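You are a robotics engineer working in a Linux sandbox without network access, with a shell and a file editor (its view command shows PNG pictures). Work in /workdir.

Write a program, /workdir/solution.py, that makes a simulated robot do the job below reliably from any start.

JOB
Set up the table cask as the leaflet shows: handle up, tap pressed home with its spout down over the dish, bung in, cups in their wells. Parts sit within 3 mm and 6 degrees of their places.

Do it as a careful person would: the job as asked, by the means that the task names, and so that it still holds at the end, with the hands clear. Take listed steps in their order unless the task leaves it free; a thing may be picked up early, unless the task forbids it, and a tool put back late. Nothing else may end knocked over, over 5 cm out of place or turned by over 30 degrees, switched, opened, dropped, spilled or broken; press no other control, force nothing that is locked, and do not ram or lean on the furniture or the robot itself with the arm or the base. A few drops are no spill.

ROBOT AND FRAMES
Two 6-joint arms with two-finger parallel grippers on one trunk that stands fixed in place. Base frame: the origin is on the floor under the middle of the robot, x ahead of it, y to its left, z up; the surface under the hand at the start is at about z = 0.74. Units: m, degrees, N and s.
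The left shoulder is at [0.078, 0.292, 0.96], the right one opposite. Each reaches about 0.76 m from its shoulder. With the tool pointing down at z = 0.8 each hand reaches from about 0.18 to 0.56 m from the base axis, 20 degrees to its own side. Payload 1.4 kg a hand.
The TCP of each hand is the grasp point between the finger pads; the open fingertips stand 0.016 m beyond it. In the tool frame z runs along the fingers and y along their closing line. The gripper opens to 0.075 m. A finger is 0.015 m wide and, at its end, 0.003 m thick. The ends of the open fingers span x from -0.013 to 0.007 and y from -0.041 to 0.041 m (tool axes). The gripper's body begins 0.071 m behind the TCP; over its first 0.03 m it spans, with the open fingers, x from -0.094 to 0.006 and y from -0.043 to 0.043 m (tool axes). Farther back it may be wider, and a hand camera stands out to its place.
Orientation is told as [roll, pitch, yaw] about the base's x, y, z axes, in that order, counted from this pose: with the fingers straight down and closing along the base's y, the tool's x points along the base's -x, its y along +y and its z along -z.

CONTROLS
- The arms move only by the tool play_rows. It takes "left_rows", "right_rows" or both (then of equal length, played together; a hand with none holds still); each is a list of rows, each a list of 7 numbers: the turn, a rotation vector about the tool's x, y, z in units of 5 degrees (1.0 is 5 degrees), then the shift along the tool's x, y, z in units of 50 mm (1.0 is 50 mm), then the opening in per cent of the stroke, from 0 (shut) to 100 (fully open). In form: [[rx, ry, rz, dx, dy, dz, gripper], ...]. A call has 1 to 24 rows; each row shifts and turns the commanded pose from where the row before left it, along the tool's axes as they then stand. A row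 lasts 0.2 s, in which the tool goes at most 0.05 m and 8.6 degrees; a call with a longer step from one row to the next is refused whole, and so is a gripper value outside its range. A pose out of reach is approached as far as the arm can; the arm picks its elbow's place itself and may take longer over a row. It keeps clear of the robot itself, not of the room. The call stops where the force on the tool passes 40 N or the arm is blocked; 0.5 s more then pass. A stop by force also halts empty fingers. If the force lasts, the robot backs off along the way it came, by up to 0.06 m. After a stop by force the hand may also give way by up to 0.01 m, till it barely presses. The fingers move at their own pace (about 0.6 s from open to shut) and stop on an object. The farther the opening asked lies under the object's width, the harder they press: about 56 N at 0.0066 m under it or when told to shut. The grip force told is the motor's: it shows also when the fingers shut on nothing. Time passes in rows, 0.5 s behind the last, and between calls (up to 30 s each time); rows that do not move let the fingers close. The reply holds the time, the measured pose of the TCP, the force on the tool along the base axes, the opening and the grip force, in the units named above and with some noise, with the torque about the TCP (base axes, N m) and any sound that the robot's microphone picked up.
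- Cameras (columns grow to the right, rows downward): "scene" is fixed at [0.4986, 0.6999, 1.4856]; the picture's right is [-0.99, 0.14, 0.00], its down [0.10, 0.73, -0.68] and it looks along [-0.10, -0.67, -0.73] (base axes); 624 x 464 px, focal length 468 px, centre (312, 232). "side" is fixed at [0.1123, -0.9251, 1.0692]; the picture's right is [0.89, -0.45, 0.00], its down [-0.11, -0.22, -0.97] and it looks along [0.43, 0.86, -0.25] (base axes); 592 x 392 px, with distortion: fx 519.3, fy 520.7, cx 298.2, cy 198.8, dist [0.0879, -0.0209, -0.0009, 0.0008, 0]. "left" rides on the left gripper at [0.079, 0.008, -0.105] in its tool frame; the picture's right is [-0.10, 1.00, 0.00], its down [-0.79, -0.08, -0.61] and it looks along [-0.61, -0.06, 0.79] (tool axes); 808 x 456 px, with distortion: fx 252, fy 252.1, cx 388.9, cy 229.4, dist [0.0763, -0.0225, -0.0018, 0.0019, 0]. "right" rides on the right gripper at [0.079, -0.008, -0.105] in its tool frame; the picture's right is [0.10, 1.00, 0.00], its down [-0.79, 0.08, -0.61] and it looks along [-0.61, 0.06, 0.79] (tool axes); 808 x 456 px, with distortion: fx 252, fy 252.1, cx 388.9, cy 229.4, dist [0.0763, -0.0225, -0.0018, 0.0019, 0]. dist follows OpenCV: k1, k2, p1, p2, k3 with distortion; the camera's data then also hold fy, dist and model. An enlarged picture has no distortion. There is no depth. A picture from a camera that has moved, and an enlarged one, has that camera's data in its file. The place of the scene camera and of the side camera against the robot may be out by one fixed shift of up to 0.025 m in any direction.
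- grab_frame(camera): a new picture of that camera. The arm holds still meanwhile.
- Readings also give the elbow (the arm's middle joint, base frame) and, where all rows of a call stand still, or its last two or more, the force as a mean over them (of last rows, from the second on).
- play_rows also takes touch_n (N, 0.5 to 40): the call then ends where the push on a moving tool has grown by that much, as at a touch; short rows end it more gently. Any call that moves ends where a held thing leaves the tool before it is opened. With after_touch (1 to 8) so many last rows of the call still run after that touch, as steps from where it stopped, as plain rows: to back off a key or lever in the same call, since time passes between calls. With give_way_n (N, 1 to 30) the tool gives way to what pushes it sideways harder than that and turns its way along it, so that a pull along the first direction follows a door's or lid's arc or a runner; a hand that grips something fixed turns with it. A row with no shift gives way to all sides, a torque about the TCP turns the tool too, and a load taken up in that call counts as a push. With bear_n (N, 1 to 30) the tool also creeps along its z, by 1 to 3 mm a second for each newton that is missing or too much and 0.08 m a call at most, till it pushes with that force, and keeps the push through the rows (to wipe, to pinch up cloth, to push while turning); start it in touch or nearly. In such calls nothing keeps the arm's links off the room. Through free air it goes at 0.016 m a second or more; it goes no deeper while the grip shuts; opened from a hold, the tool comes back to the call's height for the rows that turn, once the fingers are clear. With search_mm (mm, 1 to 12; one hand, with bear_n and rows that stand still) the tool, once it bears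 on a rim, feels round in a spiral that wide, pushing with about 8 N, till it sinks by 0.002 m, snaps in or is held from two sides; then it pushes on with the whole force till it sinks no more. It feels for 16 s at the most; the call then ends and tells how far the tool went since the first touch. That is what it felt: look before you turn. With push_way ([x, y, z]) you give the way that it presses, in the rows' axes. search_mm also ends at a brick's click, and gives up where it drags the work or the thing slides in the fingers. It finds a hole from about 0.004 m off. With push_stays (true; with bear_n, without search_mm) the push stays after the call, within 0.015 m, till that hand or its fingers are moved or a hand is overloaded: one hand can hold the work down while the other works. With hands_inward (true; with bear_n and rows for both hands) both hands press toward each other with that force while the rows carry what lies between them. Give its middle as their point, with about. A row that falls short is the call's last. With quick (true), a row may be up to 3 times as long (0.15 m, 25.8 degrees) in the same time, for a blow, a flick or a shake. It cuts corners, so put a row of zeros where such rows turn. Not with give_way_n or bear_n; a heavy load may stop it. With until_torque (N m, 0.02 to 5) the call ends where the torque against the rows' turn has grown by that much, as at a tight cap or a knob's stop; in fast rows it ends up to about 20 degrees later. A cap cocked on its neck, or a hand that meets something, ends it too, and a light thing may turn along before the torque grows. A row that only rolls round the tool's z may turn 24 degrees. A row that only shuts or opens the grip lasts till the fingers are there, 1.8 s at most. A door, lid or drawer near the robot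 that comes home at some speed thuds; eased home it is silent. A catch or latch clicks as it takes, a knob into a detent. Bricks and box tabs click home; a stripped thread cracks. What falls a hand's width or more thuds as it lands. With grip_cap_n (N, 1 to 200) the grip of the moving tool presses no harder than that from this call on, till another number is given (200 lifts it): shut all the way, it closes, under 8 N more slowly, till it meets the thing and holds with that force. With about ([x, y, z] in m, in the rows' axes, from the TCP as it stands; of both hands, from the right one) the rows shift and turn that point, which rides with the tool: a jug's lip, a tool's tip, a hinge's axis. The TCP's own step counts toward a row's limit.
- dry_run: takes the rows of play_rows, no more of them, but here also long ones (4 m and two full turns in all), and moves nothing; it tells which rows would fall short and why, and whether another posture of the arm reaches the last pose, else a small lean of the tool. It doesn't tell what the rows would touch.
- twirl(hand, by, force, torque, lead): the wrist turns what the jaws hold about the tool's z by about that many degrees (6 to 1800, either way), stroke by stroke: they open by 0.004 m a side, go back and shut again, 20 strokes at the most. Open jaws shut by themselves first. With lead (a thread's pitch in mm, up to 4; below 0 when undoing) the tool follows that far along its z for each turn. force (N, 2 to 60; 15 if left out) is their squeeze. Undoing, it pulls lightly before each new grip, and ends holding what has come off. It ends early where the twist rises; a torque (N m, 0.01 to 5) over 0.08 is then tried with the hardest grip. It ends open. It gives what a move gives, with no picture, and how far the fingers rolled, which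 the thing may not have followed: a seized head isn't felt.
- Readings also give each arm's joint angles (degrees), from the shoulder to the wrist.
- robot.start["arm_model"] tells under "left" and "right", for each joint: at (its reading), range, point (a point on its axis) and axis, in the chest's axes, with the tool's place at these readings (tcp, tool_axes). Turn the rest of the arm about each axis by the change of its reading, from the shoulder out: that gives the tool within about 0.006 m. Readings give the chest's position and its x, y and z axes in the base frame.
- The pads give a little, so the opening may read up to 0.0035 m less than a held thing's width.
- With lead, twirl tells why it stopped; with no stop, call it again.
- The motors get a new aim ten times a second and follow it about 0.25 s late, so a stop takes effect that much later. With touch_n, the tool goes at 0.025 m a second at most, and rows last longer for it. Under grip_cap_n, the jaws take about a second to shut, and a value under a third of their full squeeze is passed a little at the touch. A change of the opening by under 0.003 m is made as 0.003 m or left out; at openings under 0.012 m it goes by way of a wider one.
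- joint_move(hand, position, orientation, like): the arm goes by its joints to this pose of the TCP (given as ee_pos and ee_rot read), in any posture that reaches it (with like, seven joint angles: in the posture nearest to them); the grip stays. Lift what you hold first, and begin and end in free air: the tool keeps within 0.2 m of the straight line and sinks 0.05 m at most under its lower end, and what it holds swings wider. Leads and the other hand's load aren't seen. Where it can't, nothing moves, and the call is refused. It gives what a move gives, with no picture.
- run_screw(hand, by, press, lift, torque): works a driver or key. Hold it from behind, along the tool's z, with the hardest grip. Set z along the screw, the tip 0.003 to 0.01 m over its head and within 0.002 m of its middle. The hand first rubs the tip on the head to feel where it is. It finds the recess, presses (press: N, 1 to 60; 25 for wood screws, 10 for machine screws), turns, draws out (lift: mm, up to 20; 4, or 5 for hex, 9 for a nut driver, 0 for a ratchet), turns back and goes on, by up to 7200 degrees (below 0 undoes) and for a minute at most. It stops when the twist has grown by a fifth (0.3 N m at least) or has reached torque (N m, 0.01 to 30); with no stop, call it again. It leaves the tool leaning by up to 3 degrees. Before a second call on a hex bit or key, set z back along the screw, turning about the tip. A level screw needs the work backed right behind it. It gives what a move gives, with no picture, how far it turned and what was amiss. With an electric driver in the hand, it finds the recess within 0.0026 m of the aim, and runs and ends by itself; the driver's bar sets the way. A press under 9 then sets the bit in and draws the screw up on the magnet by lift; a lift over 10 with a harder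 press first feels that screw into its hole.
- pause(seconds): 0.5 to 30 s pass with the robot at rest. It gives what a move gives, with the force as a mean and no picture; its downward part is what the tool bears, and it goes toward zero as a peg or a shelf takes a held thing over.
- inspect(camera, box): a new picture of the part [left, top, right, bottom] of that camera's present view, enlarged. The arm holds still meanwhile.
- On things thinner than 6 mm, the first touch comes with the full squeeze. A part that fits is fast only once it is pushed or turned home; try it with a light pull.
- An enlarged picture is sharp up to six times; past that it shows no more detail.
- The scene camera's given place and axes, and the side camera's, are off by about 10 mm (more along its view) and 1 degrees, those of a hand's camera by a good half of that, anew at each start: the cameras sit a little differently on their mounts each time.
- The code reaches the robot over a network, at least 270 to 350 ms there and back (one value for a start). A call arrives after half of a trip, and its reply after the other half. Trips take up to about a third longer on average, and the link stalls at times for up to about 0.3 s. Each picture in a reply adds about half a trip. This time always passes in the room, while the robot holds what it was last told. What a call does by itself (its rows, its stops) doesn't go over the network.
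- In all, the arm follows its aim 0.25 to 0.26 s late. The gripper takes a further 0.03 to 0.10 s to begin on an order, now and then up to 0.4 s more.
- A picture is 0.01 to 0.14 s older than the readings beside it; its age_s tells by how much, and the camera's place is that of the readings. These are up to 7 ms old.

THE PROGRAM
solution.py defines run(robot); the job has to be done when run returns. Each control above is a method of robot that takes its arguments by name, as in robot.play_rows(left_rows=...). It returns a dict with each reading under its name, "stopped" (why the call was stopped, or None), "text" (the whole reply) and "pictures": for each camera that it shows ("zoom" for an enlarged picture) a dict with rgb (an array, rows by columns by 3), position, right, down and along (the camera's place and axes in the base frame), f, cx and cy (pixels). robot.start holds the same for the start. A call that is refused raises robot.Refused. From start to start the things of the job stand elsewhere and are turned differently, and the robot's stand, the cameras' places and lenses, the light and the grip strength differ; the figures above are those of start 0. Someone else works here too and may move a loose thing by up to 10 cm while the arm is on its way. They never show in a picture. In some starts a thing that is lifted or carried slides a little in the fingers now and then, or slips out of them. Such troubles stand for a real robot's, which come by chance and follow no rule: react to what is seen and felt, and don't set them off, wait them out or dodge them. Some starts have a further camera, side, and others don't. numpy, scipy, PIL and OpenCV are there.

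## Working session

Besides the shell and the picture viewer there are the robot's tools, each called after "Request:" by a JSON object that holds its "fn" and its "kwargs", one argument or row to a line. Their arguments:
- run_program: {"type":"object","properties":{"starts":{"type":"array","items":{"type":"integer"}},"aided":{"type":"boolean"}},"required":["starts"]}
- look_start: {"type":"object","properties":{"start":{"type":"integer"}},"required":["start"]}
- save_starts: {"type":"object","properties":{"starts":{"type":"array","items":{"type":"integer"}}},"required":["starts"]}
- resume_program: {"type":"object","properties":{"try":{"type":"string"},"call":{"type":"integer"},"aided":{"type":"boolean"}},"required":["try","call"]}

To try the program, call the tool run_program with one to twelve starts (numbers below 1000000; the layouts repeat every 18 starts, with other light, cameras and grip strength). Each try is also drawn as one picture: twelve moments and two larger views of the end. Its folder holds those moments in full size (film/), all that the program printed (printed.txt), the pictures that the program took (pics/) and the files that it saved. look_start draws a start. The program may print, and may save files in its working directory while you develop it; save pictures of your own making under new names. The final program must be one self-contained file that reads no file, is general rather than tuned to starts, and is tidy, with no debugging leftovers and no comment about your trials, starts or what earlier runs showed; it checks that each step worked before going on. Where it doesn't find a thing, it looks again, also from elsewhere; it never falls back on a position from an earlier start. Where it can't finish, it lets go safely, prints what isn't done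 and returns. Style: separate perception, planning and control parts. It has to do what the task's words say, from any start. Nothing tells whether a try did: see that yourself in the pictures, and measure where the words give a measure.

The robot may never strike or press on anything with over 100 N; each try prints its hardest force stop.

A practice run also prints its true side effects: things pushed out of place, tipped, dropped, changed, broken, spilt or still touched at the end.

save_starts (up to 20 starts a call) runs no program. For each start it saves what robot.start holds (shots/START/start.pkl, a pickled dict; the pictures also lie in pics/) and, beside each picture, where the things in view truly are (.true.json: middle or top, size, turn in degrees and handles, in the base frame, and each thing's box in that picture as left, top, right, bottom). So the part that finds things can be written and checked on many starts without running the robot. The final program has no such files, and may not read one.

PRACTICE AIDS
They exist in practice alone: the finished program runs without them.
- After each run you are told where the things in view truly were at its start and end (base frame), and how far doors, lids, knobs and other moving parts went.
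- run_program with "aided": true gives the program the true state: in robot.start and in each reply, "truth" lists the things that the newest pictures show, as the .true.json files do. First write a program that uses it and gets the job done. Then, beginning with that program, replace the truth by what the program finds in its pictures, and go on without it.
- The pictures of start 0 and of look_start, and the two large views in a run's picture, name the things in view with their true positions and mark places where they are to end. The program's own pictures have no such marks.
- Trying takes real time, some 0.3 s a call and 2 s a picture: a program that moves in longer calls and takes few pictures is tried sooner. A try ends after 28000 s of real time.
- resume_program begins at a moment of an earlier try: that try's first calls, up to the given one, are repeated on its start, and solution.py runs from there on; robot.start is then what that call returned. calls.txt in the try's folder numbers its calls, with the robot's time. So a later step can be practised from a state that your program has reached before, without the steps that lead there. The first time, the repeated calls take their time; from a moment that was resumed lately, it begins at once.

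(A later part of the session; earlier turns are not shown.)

Request:
{"fn": "run_program", "kwargs": {
  "starts": [5,8,15,3],
  "aided": true
}}

```text
start 5: the program crashed; ended at 497 s after 173 calls; force stops 0; side effects: none; picture: runs/016_start5/film.png
truly, at the start (base frame, m): cask plinth middle [0.524, -0.149, 0.752], turned -95.0 degrees; cask saddle middle [0.559, 0.093, 0.789], turned -79.0 degrees; cask saddle middle [0.618, 0.104, 0.789], turned -79.0 degrees; table cask middle [0.599, -0.372, 0.816], turned -79.0 degrees; wooden bung middle [0.546, 0.274, 0.754], turned -76.0 degrees; drip dish middle [0.414, 0.23, 0.751], turned -144.0 degrees; tasting cup middle [0.253, -0.24, 0.763], turned 108.0 degrees; tasting cup middle [0.723, -0.444, 0.763], turned 83.0 degrees; tasting cup middle [0.356, -0.174, 0.763], turned -158.0 degrees; tasting cup middle [0.366, -0.564, 0.763], turned -83.0 degrees; brass tap middle [0.33, 0.136, 0.749], turned 64.0 degrees; tap block middle [0.45, 0.08, 0.75], turned -90.0 degrees; saddle rack middle [0.588, 0.098, 0.748], turned -79.0 degrees
truly, at the end (base frame, m): cask plinth middle [0.524, -0.149, 0.752], turned -95.0 degrees; cask saddle middle [0.6, -0.155, 0.796], turned -95.0 degrees; cask saddle middle [0.618, 0.104, 0.789], turned -79.0 degrees; table cask middle [0.599, -0.372, 0.816], turned -79.0 degrees; wooden bung middle [0.546, 0.274, 0.754], turned -76.0 degrees; drip dish middle [0.414, 0.23, 0.751], turned -144.0 degrees; tasting cup middle [0.253, -0.24, 0.763], turned 108.0 degrees; tasting cup middle [0.723, -0.444, 0.763], turned 83.0 degrees; tasting cup middle [0.356, -0.174, 0.763], turned -158.0 degrees; tasting cup middle [0.366, -0.564, 0.763],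 turned -83.0 degrees; brass tap middle [0.33, 0.136, 0.749], turned 64.0 degrees; leaflet middle [0.804, -0.151, 0.873], turned -87.0 degrees; saddle rack middle [0.588, 0.098, 0.748], turned -79.0 degrees; tap block middle [0.45, 0.08, 0.75], turned -90.0 degrees; bottle cap piece middle [1.04, -0.15, 0.743], turned 0.0 degrees
chose (0.6194281053504263, 0.8074534161490683)
mount left True
mount right True
saddle left table 13.7 0.012 at [-5.  0. 35.] [ 0.5   0.   -0.87]
  width 0.0111 in hand vs plan [-1.7 -0.2 -3.1  0.1  0.2  0.3] F [-2.2, 0.3, -2.8]
saddle right final 6.2 0.012 at [-36.   0.  57.] [-0.87 -0.   -0.5 ]
  width 0.0111 in hand vs plan [-1.4 -0.3  0.7 -0.1 -0.2  0.5] F [-0.3, 0.1, -2.8]
saddle right final 6.8 0.0131 at [-37.  -0.  58.] [-0.86 -0.01 -0.5 ]
   line_up 10 rocks, miss 0.84 seen 1.49
   line_up 7 rocks, miss 0.44 seen 1.05
   line_up 11 rocks, miss 1.75 seen 3.37
   line_up 4 rocks, miss 0.50 seen 1.00
   line_up 11 rocks, miss 1.18 seen 1.48
   line_up 11 rocks, miss 0.54 seen 1.66
   58 advanced [ 0.7  2.9  9.1 -0.2  0.8 -0.1] sd [0.35 0.39 0.42]
   61 pressed [ 0.8  4.3  8.9  2.   0.2 -0.2] sd [0.12 0.18 0.13]
   line_up 4 rocks, miss 0.29 seen 0.20
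   64 advanced [ 0.2  1.2  8.6 -0.2  0.4 -0.4] sd [0.34 0.36 0.48]
   67 pressed [-0.1  0.   0.2 -0.1  0.3  0.1] sd [0.12 0.17 0.13]
Traceback (most recent call last):
  File "solution.py", line 2077, in run
    insert(th,pl,seat,0.009,[0,0,-0.01],raise_=0.002)
    ~~~~~~^^^^^^^^^^^^^^^^^^^^^^^^^^^^^^^^^^^^^^^^^^^
  File "solution.py", line 2074, in insert
    if release: H.release(limb,m.leave_way,base); R.eyes.look(th); err('released')
                ~~~~~~~~~^^^^^^^^^^^^^^^^^^^^^^^
  File "solution.py", line 1945, in release
    arm.glide(shift(way * BACK_OFF) @ limb.T)
    ~~~~~~~~~^^^^^^^^^^^^^^^^^^^^^^^^^^^^^^^^
  File "solution.py", line 1780, in glide
    self.follow(self.angles_for(start @ pose(turn(shares * move[3:]), shares * move[:3])), speed)
                ~~~~~~~~~~~~~~~^^^^^^^^^^^^^^^^^^^^^^^^^^^^^^^^^^^^^^^^^^^^^^^^^^^^^^^^^^
  File "solution.py", line 1772, in angles_for
    raise Trouble('out of reach')
<run_path>.Trouble: out of reach

start 8: the program crashed; ended at 153 s after 68 calls; force stops 0; side effects: cask saddle0 is still touched; picture: runs/016_start8/film.png
truly, at the start (base frame, m): cask plinth middle [0.479, -0.049, 0.752], turned -88.0 degrees; cask saddle middle [0.532, 0.185, 0.789], turned -89.0 degrees; cask saddle middle [0.592, 0.186, 0.789], turned -89.0 degrees; table cask middle [0.596, -0.266, 0.816], turned -100.0 degrees; wooden bung middle [0.385, 0.118, 0.754], turned -160.0 degrees; drip dish middle [0.376, 0.321, 0.751], turned -23.0 degrees; tasting cup middle [0.398, -0.375, 0.763], turned 139.0 degrees; tasting cup middle [0.658, -0.394, 0.763], turned 53.0 degrees; tasting cup middle [0.483, -0.379, 0.763], turned -13.0 degrees; tasting cup middle [0.478, -0.229, 0.763], turned 176.0 degrees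; brass tap middle [0.662, 0.023, 0.749], turned -90.0 degrees; tap block middle [0.45, 0.18, 0.75], turned -90.0 degrees; saddle rack middle [0.562, 0.186, 0.748], turned -89.0 degrees
truly, at the end (base frame, m): cask plinth middle [0.479, -0.049, 0.752], turned -88.0 degrees; cask saddle middle [0.557, -0.046, 0.801], turned -88.0 degrees; cask saddle middle [0.592, 0.186, 0.789], turned -89.0 degrees; table cask middle [0.596, -0.266, 0.816], turned -100.0 degrees; wooden bung middle [0.385, 0.118, 0.754], turned -160.0 degrees; drip dish middle [0.376, 0.321, 0.751], turned -23.0 degrees; tasting cup middle [0.398, -0.375, 0.763], turned 139.0 degrees; tasting cup middle [0.658, -0.394, 0.763], turned 53.0 degrees; tasting cup middle [0.483, -0.379, 0.763], turned -13.0 degrees; tasting cup middle [0.478, -0.229, 0.763], turned 176.0 degrees; brass tap middle [0.662, 0.023, 0.749], turned -90.0 degrees; saddle rack middle [0.562, 0.186, 0.748], turned -89.0 degrees; tap block middle [0.45, 0.18, 0.75], turned -90.0 degrees; leaflet middle [0.809, -0.04, 0.873], turned -90.0 degrees
chose (0.5863083149814958, 0.9055555555555556)
mount left True
mount right True
saddle left final 6.1 0.012 at [-31.  -0.  41.] [ 0.77 -0.   -0.64]
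  width 0.0114 in hand vs plan [-1.3  0.  -1.1 -0.3  0.2 -0.3] F [-0.8, 0.0, -3.5]
saddle left final 3.2 0.0134 at [-32.   0.  40.] [ 0.76 -0.01 -0.65]
   line_up 1 rocks, miss 0.06 seen 5.29
   line_up 11 rocks, miss 2.18 seen 2.90
Traceback (most recent call last):
  File "solution.py", line 2077, in run
    insert(th,pl,seat,0.009,[0,0,-0.01],raise_=0.002)
    ~~~~~~^^^^^^^^^^^^^^^^^^^^^^^^^^^^^^^^^^^^^^^^^^^
  File "solution.py", line 2066, in insert
    t0=arm.reply['t']; miss=arm.line_up(tool(depth),tip(),-up(),0.009,tol); n=(arm.reply['t']-t0)/5.2
                            ~~~~~~~~~~~^^^^^^^^^^^^^^^^^^^^^^^^^^^^^^^^^^^
  File "solution.py", line 1832, in line_up
    q = self.angles_for(tool)
  File "solution.py", line 1772, in angles_for
    raise Trouble('out of reach')
<run_path>.Trouble: out of reach

start 15: the program crashed; ended at 492 s after 201 calls; force stops 0; side effects: cask tap is still touched; picture: runs/016_start15/film.png
truly, at the start (base frame, m): cask plinth middle [0.424, -0.024, 0.752], turned 179.0 degrees; cask saddle middle [0.527, 0.167, 0.789], turned -88.0 degrees; cask saddle middle [0.587, 0.169, 0.789], turned -88.0 degrees; table cask middle [0.594, -0.286, 0.816], turned -137.0 degrees; wooden bung middle [0.523, 0.392, 0.754], turned 88.0 degrees; drip dish middle [0.496, 0.325, 0.751], turned 76.0 degrees; tasting cup middle [0.439, -0.217, 0.763], turned -120.0 degrees; tasting cup middle [0.622, 0.01, 0.763], turned -162.0 degrees; tasting cup middle [0.439, -0.411, 0.763], turned 11.0 degrees; tasting cup middle [0.579, -0.428, 0.763], turned 151.0 degrees; brass tap middle [0.368, 0.19, 0.749], turned 44.0 degrees; tap block middle [0.45, 0.18, 0.75], turned -90.0 degrees; saddle rack middle [0.557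, 0.168, 0.748], turned -88.0 degrees
truly, at the end (base frame, m): cask plinth middle [0.424, -0.024, 0.752], turned 179.0 degrees; cask saddle middle [0.423, -0.107, 0.797], turned -1.0 degrees; cask saddle middle [0.587, 0.169, 0.789], turned -88.0 degrees; table cask middle [0.424, -0.034, 0.851], turned 179.0 degrees; wooden bung middle [0.523, 0.392, 0.754], turned 88.0 degrees; drip dish middle [0.496, 0.325, 0.751], turned 76.0 degrees; tasting cup middle [0.439, -0.217, 0.763], turned -120.0 degrees; tasting cup middle [0.622, 0.01, 0.763], turned -162.0 degrees; tasting cup middle [0.439, -0.411, 0.763], turned 11.0 degrees; tasting cup middle [0.579, -0.428, 0.763], turned 151.0 degrees; brass tap middle [0.083, 0.495, 1.03], turned 179.0 degrees; tap block middle [0.45, 0.18, 0.75], turned -90.0 degrees; saddle rack middle [0.557, 0.168, 0.748], turned -89.0 degrees; leaflet middle [0.784, 0.065, 0.873], turned -96.0 degrees
truly, parts that move: sixth cream game bead slides from 0 (shut) to 228 (open) mm: 0 at the start, 0 to 0 on the way, 0 at the end; sixth red game bead slides from 0 (shut) to 228 (open) mm: 0 at the start, 0 to 0 on the way, 0 at the end
 0.  -0. ] sd [0.13 0.14 0.13]
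saddle NO PLAN
cask right table 26.2 0.024 at [  6. -16. 157.] [-0.56 -0.32 -0.77]
  width 0.0218 in hand vs plan [ 0.1 -0.8 -0.4 -0.1  0.3 -7. ] F [-9.9, 1.5, -6.7]
cask right final 8.3 0.0156 at [ 2. 86. 90.] [-0.48 -0.84 -0.26]
   [53] plinth mark 0.78 ['scene', 'right'] [-0. -0. -0.  0. -0.  0.]
  width 0.0156 in hand vs plan [-0.8 -1.5 -3.4 -9.9  6.2 -3.4] F [1.6, -0.5, -7.1]
cask right final 1.7 0.017599999999999998 at [ 2. 85. 87.] [-0.55 -0.83 -0.06]
   line_up 5 rocks, miss 0.61 seen 2.17
   line_up 2 rocks, miss 0.47 seen 0.50
   64 advanced [ 0.2 -0.6  2.  -0.2 -0.4 -0.2] sd [0.21 0.28 0.27]
   67 pressed [-0.6 -1.6  0.2 -0.4 -0.1 -0.2] sd [0.15 0.15 0.17]
   [67] saddle mark 0.8 ['scene', 'side', 'right'] [ 0.2 -1.4  0.9  4.6 -0.7 -0.2]
   [67] cask main 0 ['scene', 'side', 'right'] [0. 0. 0. 0. 0. 0.]
   70 released [-0.6 -1.7  0.2 -0.4 -0.2 -0.2] sd [2.91 1.19 2.84]
tap right air 19.9 0.0043 at [15. 27. 28.] [-0.64 -0.77  0.  ]
  width 0.0038 in hand vs plan [ 1.3 -0.6  0.2  0.5 -0.1 -0.3] F [-0.3, 0.6, -3.5]
   [77] cask mark 0 ['scene', 'right'] [0. 0. 0. 0. 0. 0.]
   [79] cask mark 0 ['scene', 'right'] [0. 0. 0. 0. 0. 0.]
tap left final 10.4 0.018000000000000002 at [ 1.  5. 41.] [-0.13 -0.48 -0.87]
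   [81] cask mark 0 ['scene', 'side', 'left', 'right'] [0. 0. 0. 0. 0. 0.]
   [85] cask mark 0 ['left'] [0. 0. 0. 0. 0. 0.]
   [86] cask mark 0 ['side', 'left'] [0. 0. 0. 0. 0. 0.]
  width 0.0168 in hand vs plan [ 0.   0.7  0.7 -0.4  0.1  0.8] F [-6.8, 1.4, 0.4]
tap left final 6.3 0.018799999999999997 at [ 1.  6. 42.] [-0.12 -0.49 -0.86]
hold 2.3996257070766136 0.024 [ 3.92  66.501 28.08 ] [-0.354 -0.866  0.354] [0.707 0.    0.707]
   [88] saddle mark 0.79 ['scene', 'side', 'right'] [-0.  0. -0. -0. -0. -0.]
   [88] cask main 0 ['scene', 'side', 'right'] [0. 0. 0. 0. 0. 0.]
Traceback (most recent call last):
  File "solution.py", line 2083, in run
    H.park(limb); H.grasp(cask,hold); B=H.arms[hold.limb]; cask.loosen(1,1); H.see(cask)
                  ~~~~~~~^^^^^^^^^^^
  File "solution.py", line 1912, in grasp
    self.see(thing)
    ~~~~~~~~^^^^^^^
  File "solution.py", line 1900, in see
    raise Trouble(f'the {thing.kind.name} is not where it was')
<run_path>.Trouble: the cask is not where it was

start 3: the program crashed; ended at 453 s after 191 calls; force stops 0; side effects: cask barrel is still touched; picture: runs/016_start3/film.png
truly, at the start (base frame, m): cask plinth middle [0.556, -0.056, 0.752], turned -87.0 degrees; cask saddle middle [0.528, 0.23, 0.789], turned -83.0 degrees; cask saddle middle [0.588, 0.238, 0.789], turned -83.0 degrees; table cask middle [0.513, -0.279, 0.816], turned -89.0 degrees; wooden bung middle [0.403, 0.31, 0.754], turned -130.0 degrees; drip dish middle [0.308, 0.125, 0.751], turned -149.0 degrees; tasting cup middle [0.306, -0.052, 0.763], turned -44.0 degrees; tasting cup middle [0.391, -0.094, 0.763], turned 152.0 degrees; tasting cup middle [0.619, -0.455, 0.763], turned -151.0 degrees; tasting cup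 middle [0.342, -0.36, 0.763], turned -163.0 degrees; brass tap middle [0.464, 0.417, 0.749], turned 33.0 degrees; tap block middle [0.45, 0.18, 0.75], turned -90.0 degrees; saddle rack middle [0.558, 0.234, 0.748], turned -83.0 degrees
truly, at the end (base frame, m): cask plinth middle [0.556, -0.056, 0.752], turned -87.0 degrees; cask saddle middle [0.633, -0.051, 0.796], turned 93.0 degrees; cask saddle middle [0.549, -0.056, 0.796], turned -87.0 degrees; table cask middle [0.467, -0.304, 0.832], turned -151.0 degrees; wooden bung middle [0.403, 0.31, 0.754], turned -130.0 degrees; drip dish middle [0.308, 0.125, 0.751], turned -149.0 degrees; tasting cup middle [0.306, -0.052, 0.763], turned -44.0 degrees; tasting cup middle [0.391, -0.094, 0.763], turned 152.0 degrees; tasting cup middle [0.619, -0.455, 0.763], turned -151.0 degrees; tasting cup middle [0.342, -0.36, 0.763], turned -163.0 degrees; brass tap middle [0.464, 0.417, 0.749], turned 33.0 degrees; leaflet middle [0.801, -0.045, 0.873], turned -86.0 degrees
truly, parts that move: sixth cream game bead slides from 0 (shut) to 228 (open) mm: 0 at the start, 0 to 0 on the way, 0 at the end
 36.] [ 0.34  0.   -0.94]
  width 0.0112 in hand vs plan [ 1.1  0.2  0.1 -0.2  0.   0.3] F [2.7, -0.6, -1.9]
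saddle right air 24.7 0.012 at [-5.  0. 35.] [ 0.5   0.   -0.87]
  width 0.011 in hand vs plan [ 1.1  0.1  0.4  0.1  0.  -0.2] F [-0.8, -0.2, -3.2]
saddle left final 14.9 0.0129 at [60. -0. 73.] [-0.98  0.   -0.17]
  width 0.0108 in hand vs plan [ 0.6 -0.1  0.5 -0.2 -0.  -0.1] F [0.5, -3.0, 2.2]
saddle left final 3.8 0.0128 at [60. -0. 73.] [-0.98  0.   -0.17]
   line_up 2 rocks, miss 0.35 seen 0.94
   line_up 1 rocks, miss 0.39 seen 0.59
   60 advanced [-0.7  0.   4.4  0.3 -0.9 -0.1] sd [0.3  0.28 0.4 ]
   63 pressed [-0.3  0.2  0.4 -0.2  0.2  0.4] sd [0.13 0.17 0.11]
   66 released [-0.2  0.3  0.1  0.1 -0.   0.3] sd [0.14 0.16 0.12]
saddle left final 6.0 0.012 at [36. -0. 57.] [ 0.87  0.   -0.5 ]
   [70] cask mark 0.8 ['scene', 'side', 'left'] [ 0. -0. -0.  0. -0.  0.]
  width 0.0112 in hand vs plan [-1.7  0.2  0.3 -0.3 -0.1  0.1] F [0.6, 0.1, -2.2]
saddle left final 2.0 0.0132 at [34.  0. 57.] [ 0.87 -0.   -0.5 ]
   line_up 5 rocks, miss 0.40 seen 0.08
   79 advanced [-0.3  0.3  4.9 -0.2  0.1 -0.3] sd [0.27 0.26 0.31]
   82 pressed [-0.1  0.4  0.7  0.3  0.3  0. ] sd [0.12 0.14 0.11]
   85 released [-0.1  0.   0.3  0.   0.   0.1] sd [0.11 0.14 0.11]
cask right table 15.6 0.0156 at [ 0. 78. 95.] [-0.    0.26 -0.97]
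  width 0.0156 in hand vs plan [  0.1   1.1   1.2 -16.8  -0.3   0.4] F [-2.9, -0.8, -4.7]
Traceback (most recent call last):
  File "solution.py", line 2078, in run
    insert(cask,pl,CASK_SEAT,0.0,[0,0,0.07],force=3,tol=0.8*MM)
    ~~~~~~^^^^^^^^^^^^^^^^^^^^^^^^^^^^^^^^^^^^^^^^^^^^^^^^^^^^^
  File "solution.py", line 2054, in insert
    m=fetch(th,base,seat,up,raise_)
  File "solution.py", line 2052, in fetch
    H.put_down(th,m); H.see(th)
    ~~~~~~~~~~^^^^^^
  File "solution.py", line 1957, in put_down
    arm.glide(tool(-3 * MM), 0.8 * SLOW)
    ~~~~~~~~~^^^^^^^^^^^^^^^^^^^^^^^^^^^
  File "solution.py", line 1780, in glide
    self.follow(self.angles_for(start @ pose(turn(shares * move[3:]), shares * move[:3])), speed)
                ~~~~~~~~~~~~~~~^^^^^^^^^^^^^^^^^^^^^^^^^^^^^^^^^^^^^^^^^^^^^^^^^^^^^^^^^^
  File "solution.py", line 1772, in angles_for
    raise Trouble('out of reach')
<run_path>.Trouble: out of reach
```

```bash
cd /workdir && wc -l src/*.py dev/*.py && cat src/00_head.py src/05_mesh.py src/10_shapes.py
```

```text
   113 src/00_head.py
   146 src/05_mesh.py
   136 src/10_shapes.py
   119 src/20_robot.py
   260 src/30_edges.py
   321 src/40_world.py
   112 src/45_eyes.py
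   146 src/60_space.py
   132 src/62_grasps.py
   157 src/64_plan.py
   225 src/70_arm.py
    92 src/74_hands.py
    26 dev/aid.py
    62 dev/bundle.py
    67 dev/calib.py
    19 dev/e1.py
    22 dev/e2.py
    22 dev/e3.py
    47 dev/e4.py
    25 dev/e5.py
    24 dev/e6.py
    58 dev/fingerfit.py
    23 dev/jfit.py
    76 dev/kin0.py
    26 dev/kinfit0.py
    68 dev/kinfit1.py
     8 dev/load.py
    37 dev/plantest.py
    30 dev/roomfit.py
    48 dev/shapes_p.py
    47 dev/x0.py
    66 dev/x1.py
    28 dev/x2.py
    22 dev/x3.py
  2810 total
"""Set up the table cask as its leaflet shows: saddles, dish, cask, tap, bung, cups.

Parts of this file: geometry, the robot's model, perception, planning, control, the job.
Poses are 4 x 4 matrices; lengths are in metres and angles in radians.
"""
import functools
import itertools

import cv2
import numpy as np
from scipy.sparse.csgraph import dijkstra
from scipy.spatial import ConvexHull
from scipy.spatial.distance import cdist
from scipy.spatial.transform import Rotation

DEG = np.pi / 180
MM = 0.001
TABLE_Z = 0.74
X, Y, Z = np.eye(3)


# ======================================================================================
# Geometry
# ======================================================================================

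def unit(v):
    v = np.asarray(v, float)
    return v / np.maximum(np.linalg.norm(v, axis=-1, keepdims=True), 1e-12)


def norm(v):
    return np.linalg.norm(v, axis=-1)


def turn(vector):
    """Rotation matrix of a rotation vector, or a stack of them."""
    vector = np.array(vector, float)
    return Rotation.from_rotvec(vector.reshape(-1, 3)).as_matrix().reshape(vector.shape + (3,))


def turn_vector(R):
    return Rotation.from_matrix(np.reshape(R, (-1, 3, 3))).as_rotvec().reshape(R.shape[:-1])


def pose(R=np.eye(3), p=(0, 0, 0)):
    T = np.zeros(np.broadcast_shapes(np.shape(R)[:-2], np.shape(p)[:-1]) + (4, 4))
    T[..., :3, :3], T[..., :3, 3], T[..., 3, 3] = R, p, 1
    return T


def shift(*p):
    return pose(p=np.asarray(p[0] if len(p) == 1 else p))


def spin(axis, angle):
    return pose(turn(np.multiply.outer(angle, axis)))


def inverse(T):
    out = np.zeros_like(T)
    out[..., :3, :3] = np.swapaxes(T[..., :3, :3], -1, -2)
    out[..., :3, 3] = -np.einsum('...ij,...j->...i', out[..., :3, :3], T[..., :3, 3])
    out[..., 3, 3] = 1
    return out


def apply(T, points):
    """Points moved by a pose; a stack of poses gives a stack of copies."""
    origin = T[:3, 3] if T.ndim == 2 else T[..., None, :3, 3]
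    return np.asarray(points) @ np.swapaxes(T[..., :3, :3], -1, -2) + origin


def twist_pose(twist):
    """Pose of a small motion [shift, turn]."""
    return pose(turn(twist[3:]), twist[:3])


def pose_twist(T):
    return np.concatenate([T[..., :3, 3], turn_vector(T[..., :3, :3])], -1)


def adjoint(T):
    """Turns a small motion in the frame T into the same motion in the frame that T is given in."""
    R = T[:3, :3]
    return np.block([[R, np.cross(T[:3, 3], R.T).T], [np.zeros((3, 3)), R]])


def spread(shifts, turns):
    """Covariance of a small motion from its standard deviations in millimetres and degrees."""
    return np.diag(np.r_[np.ones(3) * shifts * MM, np.ones(3) * turns * DEG] ** 2)


def frame(z, y, origin=(0, 0, 0)):
    """Pose with this z axis, whose y axis is as near to y as can be."""
    z = unit(z)
    x = unit(np.cross(y, z))
    return pose(np.stack(np.broadcast_arrays(x, np.cross(z, x), z), -1), origin)


def swing(a, b):
    """The least rotation that takes direction a to direction b."""
    axis = np.cross(a, b)
    if norm(axis) < 1e-9:
        axis = np.cross(a, X if abs(unit(a)[0]) < 0.9 else Y)
    return turn(unit(axis) * angle_between(a, b))


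def yaw_of(T):
    return np.arctan2(T[1, 0], T[0, 0])


def angle_between(a, b):
    return np.arccos(np.clip(np.sum(unit(a) * unit(b), -1), -1, 1))


class Mesh:
    """A surface as triangles, which hide things, and lines, which may show as edges.

    Each line has the normals of its two faces. A crease shows whenever one of them faces the
    camera, any other line only where it is on the outline.
    """

    def __init__(self, triangles, ends, normals, crease):
        self.triangles = np.asarray(triangles, float).reshape(-1, 3, 3)
        self.ends = np.asarray(ends, float).reshape(-1, 2, 3)
        self.normals = np.asarray(normals, float).reshape(-1, 2, 3)
        self.crease = np.asarray(crease, bool).ravel()

    def __add__(self, other):
        return Mesh(*(np.concatenate([a, b]) for a, b in zip(self.arrays(), other.arrays())))

    def arrays(self):
        return self.triangles, self.ends, self.normals, self.crease

    def moved(self, T):
        return Mesh(apply(T, self.triangles), apply(T, self.ends),
                    self.normals @ T[:3, :3].T, self.crease)

    def blank(self):
        """The same surface without lines."""
        return Mesh(self.triangles, [], [], [])


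def lathe(profile, sides=32, creases=(), round_=True):
    """Solid turned about z. The profile (radius, height) runs from the bottom to the top."""
    r, z = np.array(profile, float).T * MM
    if round_:
        r = r / (1 - (np.pi / sides) ** 2 / 3)
    a = np.arange(sides) * 2 * np.pi / sides
    mid = a + np.pi / sides
    ring = np.stack([np.outer(r, np.cos(a)), np.outer(r, np.sin(a)), np.outer(z, np.ones(sides))], -1)
    after = np.roll(ring, -1, 1)
    dr, dz = np.diff(r), np.diff(z)
    face = unit(np.stack([np.outer(dz, np.cos(mid)), np.outer(dz, np.sin(mid)),
                          np.outer(-dr * np.cos(np.pi / sides), np.ones(sides))], -1))
    triangles = [np.stack([ring[:-1], after[:-1], after[1:]], 2)[r[:-1] > 0],
                 np.stack([ring[:-1], after[1:], ring[1:]], 2)[r[1:] > 0]]
    ends = [np.stack([ring[1:-1], after[1:-1]], 2), np.stack([ring[:-1], ring[1:]], 2)]
    normals = [np.stack([face[:-1], face[1:]], 2), np.stack([face, np.roll(face, 1, 1)], 2)]
    crease = np.repeat(np.isin(np.arange(1, len(r) - 1), creases), sides)
    return Mesh(np.concatenate(triangles), np.concatenate(ends), np.concatenate(normals),
                np.r_[crease, np.zeros(face[..., 0].size)])


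def rod(start, end, radius, sides=20, creases=(1, 2)):
    """Cylinder between two points; all in millimetres."""
    way = np.subtract(end, start)
    body = lathe([(0, 0), (radius, 0), (radius, norm(way)), (0, norm(way))], sides, creases)
    return body.moved(pose(swing(Z, way), np.array(start) * MM))


def plate(outline, front, back, hub=None):
    """Plate with an anticlockwise outline (x, z) from y = front to y = back, in millimetres.

    The whole outline has to be in sight of the point hub.
    """
    xz = np.array(outline, float) * MM
    hub = xz.mean(0) if hub is None else np.array(hub) * MM
    a, b = (np.c_[xz[:, 0], np.full(len(xz), y * MM), xz[:, 1]] for y in (front, back))
    a2, b2 = np.roll(a, -1, 0), np.roll(b, -1, 0)
    hub_a, hub_b = (np.tile([hub[0], y * MM, hub[1]], (len(xz), 1)) for y in (front, back))
    side = unit(np.cross(Y, a2 - a))
    flat = np.tile(Y, (len(xz), 1))
    triangles = [(hub_a, a, a2), (hub_b, b2, b), (a, b, b2), (a, b2, a2)]
    ends = [(a, a2), (b, b2), (a, b)]
    normals = [(side, -flat), (side, flat), (side, np.roll(side, 1, 0))]
    crease = np.r_[np.ones(2 * len(xz)), angle_between(*normals[2]) > 25 * DEG]
    return Mesh(*(np.concatenate([np.stack(x, 1) for x in group])
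                  for group in (triangles, ends, normals)), crease)


def box(low, high):
    (x0, y0, z0), (x1, y1, z1) = low, high
    return plate([(x0, z0), (x1, z0), (x1, z1), (x0, z1)], y0, y1)


def mark(outline, height):
    """Closed line (x, y) on a level face, such as the rim of a well; in millimetres."""
    a = np.c_[np.array(outline, float), np.full(len(outline), height)] * MM
    return Mesh([], np.stack([a, np.roll(a, -1, 0)], 1), np.tile(Z, (len(a), 2, 1)), np.ones(len(a)))


def circle(x, y, radius, sides=32):
    a = np.arange(sides) * 2 * np.pi / sides
    return np.c_[np.cos(a), np.sin(a)] * radius / (1 - (np.pi / sides) ** 2 / 3) + [x, y]


def rectangle(x, y, length, width):
    return np.array([(-1, -1), (1, -1), (1, 1), (-1, 1)]) * [length / 2, width / 2] + [x, y]


def loft(sections):
    """Solid through level, anticlockwise sections of equal corner count, from the bottom up."""
    ring = np.array(sections, float) * MM
    after = np.roll(ring, -1, 1)
    face = unit(np.cross(after[1:] - ring[:-1], ring[1:] - after[:-1]))
    low, high = (np.broadcast_to(r.mean(0), r.shape) for r in (ring[0], ring[-1]))
    triangles = [(ring[:-1], after[:-1], after[1:]), (ring[:-1], after[1:], ring[1:]),
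                 (low, after[0], ring[0]), (high, ring[-1], after[-1])]
    ends = [(ring[:-1], ring[1:]), (ring[-1], after[-1])]
    normals = [(face, np.roll(face, 1, 1)), (face[-1], np.broadcast_to(Z, face[-1].shape))]
    triangles, ends, normals = (np.concatenate([np.stack(x, -2).reshape(-1, len(x), 3) for x in group])
                                for group in (triangles, ends, normals))
    return Mesh(triangles, ends, normals, np.zeros(len(ends)))


BEVELS = unit([v for v in itertools.product((-1, 0, 1), repeat=3) if any(v)])


class Solid:
    """Convex piece around some corners, kept as planes for quick distances."""

    def __init__(self, corners):
        corners = np.reshape(corners, (-1, 3))
        faces = ConvexHull(corners).equations[:, :3]
        self.normals = unit(np.unique(np.round(np.r_[faces, BEVELS], 2), axis=0)).astype(np.float32)
        self.offsets = (corners @ self.normals.T).max(0).astype(np.float32)
        self.middle = ((corners.min(0) + corners.max(0)) / 2).astype(np.float32)
        self.half = (np.ptp(corners, axis=0) / 2).astype(np.float32)

    def box_distance(self, points):
        """Never more than the distance, and quicker."""
        out = abs(points - self.middle) - self.half
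        return np.maximum(np.maximum(out[..., 0], out[..., 1]), out[..., 2])

    def distance(self, points):
        return (points @ self.normals.T - self.offsets).max(-1)


def surface_points(mesh, cell):
    """About one point in each cell of a grid that the mesh passes through, extremes preferred."""
    points = []
    for corners in mesh.triangles:
        steps = np.linspace(0, 1, 2 + int(2 * norm(corners - np.roll(corners, 1, 0)).max() / cell))
        a, b = (g.ravel() for g in np.meshgrid(steps, steps))
        points.append(np.c_[a, (1 - a) * b, (1 - a) * (1 - b)] @ corners)
    points = np.concatenate(points)
    points = points[np.argsort(-norm(points - (points.min(0) + points.max(0)) / 2))]
    return points[np.unique(np.floor(points / cell), axis=0, return_index=True)[1]]


# ======================================================================================
# The kit: shapes of its parts (in millimetres) and where the leaflet puts them
# ======================================================================================

class Kind:
    """What all things of one kind have in common.

    pieces are meshes whose hulls make up the solid. rests are the poses in which the thing can
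    lie on a level face at height zero, and stands those in which it may be put down. copies is how
    many turns about its z leave it the same.
    """

    def __init__(self, name, mesh, pieces=None, rests=(np.eye(4),), stands=None, copies=1, mass=0.0):
        self.name, self.mesh, self.mass = name, mesh, mass
        self.rests, self.stands = rests, stands or rests
        self.solids = [Solid(piece.triangles) for piece in pieces or [mesh]]
        self.round = copies > 2
        self.same = spin(Z, np.arange(copies) * 2 * np.pi / copies)
        corners = mesh.triangles.reshape(-1, 3)
        self.middle = (corners.min(0) + corners.max(0)) / 2
        self.radius = norm(corners - self.middle).max()
        self.points = surface_points(mesh, np.clip(self.radius / 4, 6 * MM, 18 * MM))


def lying(mesh, up):
    """The rest of a mesh on that face of its hull whose inner normal is nearest to up."""
    faces = ConvexHull(mesh.triangles.reshape(-1, 3)).equations
    face = faces[np.argmin(faces[:, :3] @ unit(up))]
    return shift(0, 0, -face[3]) @ pose(swing(-face[:3], Z))


PLINTH_TOP = 24
WELL_DEPTH = 11
CUP_WELLS = [(98, 50), (-98, 50), (98, -40), (-98, -40)]
DISH_WELL = (0, -73)
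SLOTS = [(0, 77), (0, -7)]
RACK_TOP = 17
RACK_SLOTS = [(0, 30), (0, -30)]
BLOCK_TOP = 20
BLOCK_HOLES = [(-30, 0, 5.8), (30, 0, 6.7)]


def plinth_kind():
    body = box((-130, -110, 0), (130, 110, PLINTH_TOP))
    rims = [circle(*well, 18.85) for well in CUP_WELLS] + [circle(*DISH_WELL, 24.9)]
    rims += [rectangle(*slot, 70.3, 12.4) for slot in SLOTS]
    return Kind('plinth', sum((mark(rim, PLINTH_TOP) for rim in rims), body))


def block_kind():
    body = box((-60, -30, 0), (60, 30, BLOCK_TOP))
    return Kind('tap block', sum((mark(circle(*hole), BLOCK_TOP) for hole in BLOCK_HOLES), body))


def saddle_kind():
    """The origin is in the middle of the shoulders; the tenon points down."""
    def both_sides(half):
        return half + [(-x, z) for x, z in half[::-1]]

    horn = [(44, 29.8), (54, 73.7), (44, 73.7), (14, 43.8)]
    foot = [(50, 0), (50, 11.7), (44, 29.8)]
    mesh = plate(both_sides([(35, -10), (35, 0)] + foot + horn[1:]), -5.8, 5.8, hub=(0, 5))
    pieces = [both_sides(foot + horn[-1:]), horn, both_sides(horn)[4:], both_sides([(35, -10), (35, 0)])]
    return Kind('saddle', mesh, [plate(piece, -6, 6) for piece in pieces],
                [lying(mesh, Y), lying(mesh, Z)], [lying(mesh, Z)], copies=2, mass=0.04)


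def cask_kind():
    """The origin is in the middle of the blind head; z points to the tap, y to the handle."""
    low = [(43.9, 0), (44.7, 1.75), (46.9, 14), (49.9, 32), (51.7, 50), (52.4, 58)]
    staves = low + [(51.85, 70)] + [(r, 140 - z) for r, z in low[::-1]]
    body = lathe([(0, 2), (38, 2), (38, 0)] + staves + [(38, 140), (38, 138), (0, 138)], 20,
                 (2, 4, 5, 7, 8, 10, 11, 13, 14, 16), round_=False)
    tap_boss = rod((0, -20, 137), (0, -20, 152), 12, 24, (2,)) + mark(circle(0, -20, 5.8, 20), 152)
    bung_boss = rod((0, 0, 40), (0, 0, 63), 12, 24, (2,)) + mark(circle(0, 0, 6.4, 20), 63)
    handle = [rod((0, 82, 70), (0, 82, 114), 7.8)]
    handle += [rod((0, 40, z), (0, 77, z), 2.75, 12, ()) for z in (62, 122)]
    handle += [rod((0, 77, z), (0, 82, end), 2.75, 8, ()).blank() for z, end in ((62, 70), (122, 114))]
    pieces = [body, tap_boss, bung_boss.moved(shift(0, 0, 32 * MM) @ spin(X, -90 * DEG))] + handle
    mesh = sum(pieces[1:], body)
    rests = [np.eye(4)] + [shift(0, 0, 52 * MM) @ pose(swing(up, Z)) for up in (Y, X - Y / 3, -X - Y / 3)]
    return Kind('cask', mesh, pieces, rests, rests[:1], mass=0.3)


def tap_kind():
    """The origin is at the shoulder; z points to the front, y to the key."""
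    key = plate([(11.8, 27), (11.8, 29), (10.6, 30.1), (-10.6, 30.1), (-11.8, 29), (-11.8, 27),
                 (-10.6, 25.8), (10.6, 25.8)], 14.3, 22.7)
    key.crease[:] = False
    barrel = lathe([(0, -11), (3.95, -11), (5.46, -9.5), (5.46, 0), (8.95, 0), (8.95, 38), (7, 40), (0, 40)],
                   24, (1, 3, 4, 6))
    rest = [rod((0, 0, 28), (0, -24, 28), 4, 16), rod((0, 0, 28), (0, 15.3, 28), 3.5, 16), key]
    mesh = sum(rest, barrel)
    pieces = [rod((0, 0, -11), (0, 0, 0), 5.5, 12), rod((0, 0, 0), (0, 0, 40), 9, 12)] + rest
    sides = [shift(0, 0, 9 * MM) @ pose(swing((x, 0.2, 0), Z)) for x in (0.98, -0.98)]
    return Kind('tap', mesh, pieces, sides + [lying(mesh, -Z)], sides, mass=0.06)


def turned_kind(name, profile, creases, side, mass, pieces=None):
    mesh = lathe(profile, 32, creases)
    rests = [lying(mesh, up) for up in (Z, -Z, side)]
    return Kind(name, mesh, pieces or [lathe(profile, 16)], rests, rests[:1], 24, mass)


def leaflet_kind():
    """The origin is in the middle of the sheet's foot; the sheet leans back towards x."""
    sheet = box((0, -205, 0), (3, 205, 325)).moved(spin(Y, 32 * DEG))
    return Kind('leaflet', sheet, [sheet + box((0, -205, 0), (190, 205, 3))])


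PLINTH = plinth_kind()
RACK = Kind('saddle rack', box((-60, -55, 0), (60, 55, RACK_TOP)), copies=2)
BLOCK = block_kind()
LEAFLET = leaflet_kind()
SADDLE = saddle_kind()
CASK = cask_kind()
TAP = tap_kind()
DISH = turned_kind('dish', [(0, 0), (24, 0), (24, 22), (20.8, 22), (20.8, 3), (0, 3)], (1, 2, 3), X, 0.03)
CUP = turned_kind('cup', [(0, 0), (17.1, 0), (18.15, 17), (20.2, 33), (22, 46), (18.9, 46), (15, 4), (0, 4)],
                  (1, 4, 5), (1, 0, 0.1), 0.03)
BUNG = turned_kind('bung', [(0, 0), (4.85, 0), (6.25, 1.4), (6.25, 11), (11, 11), (11, 27), (9, 29), (0, 29)],
                   (1, 3, 4, 5, 6), X, 0.01, [rod((0, 0, 0), (0, 0, 11), 6.25), rod((0, 0, 11), (0, 0, 29), 11)])


def at(*millimetres):
    return shift(np.array(millimetres) * MM)


SADDLE_SEATS = [at(*slot, PLINTH_TOP) for slot in SLOTS]
DISH_SEAT = at(*DISH_WELL, PLINTH_TOP - WELL_DEPTH)
CUP_SEATS = [at(*well, PLINTH_TOP - WELL_DEPTH) for well in CUP_WELLS]
CASK_SEAT = at(0, 105, PLINTH_TOP + 100) @ spin(X, 90 * DEG)
TAP_SEAT = at(0, -20, 152)
BUNG_SEAT = at(0, 52, 32) @ spin(X, -90 * DEG)
```

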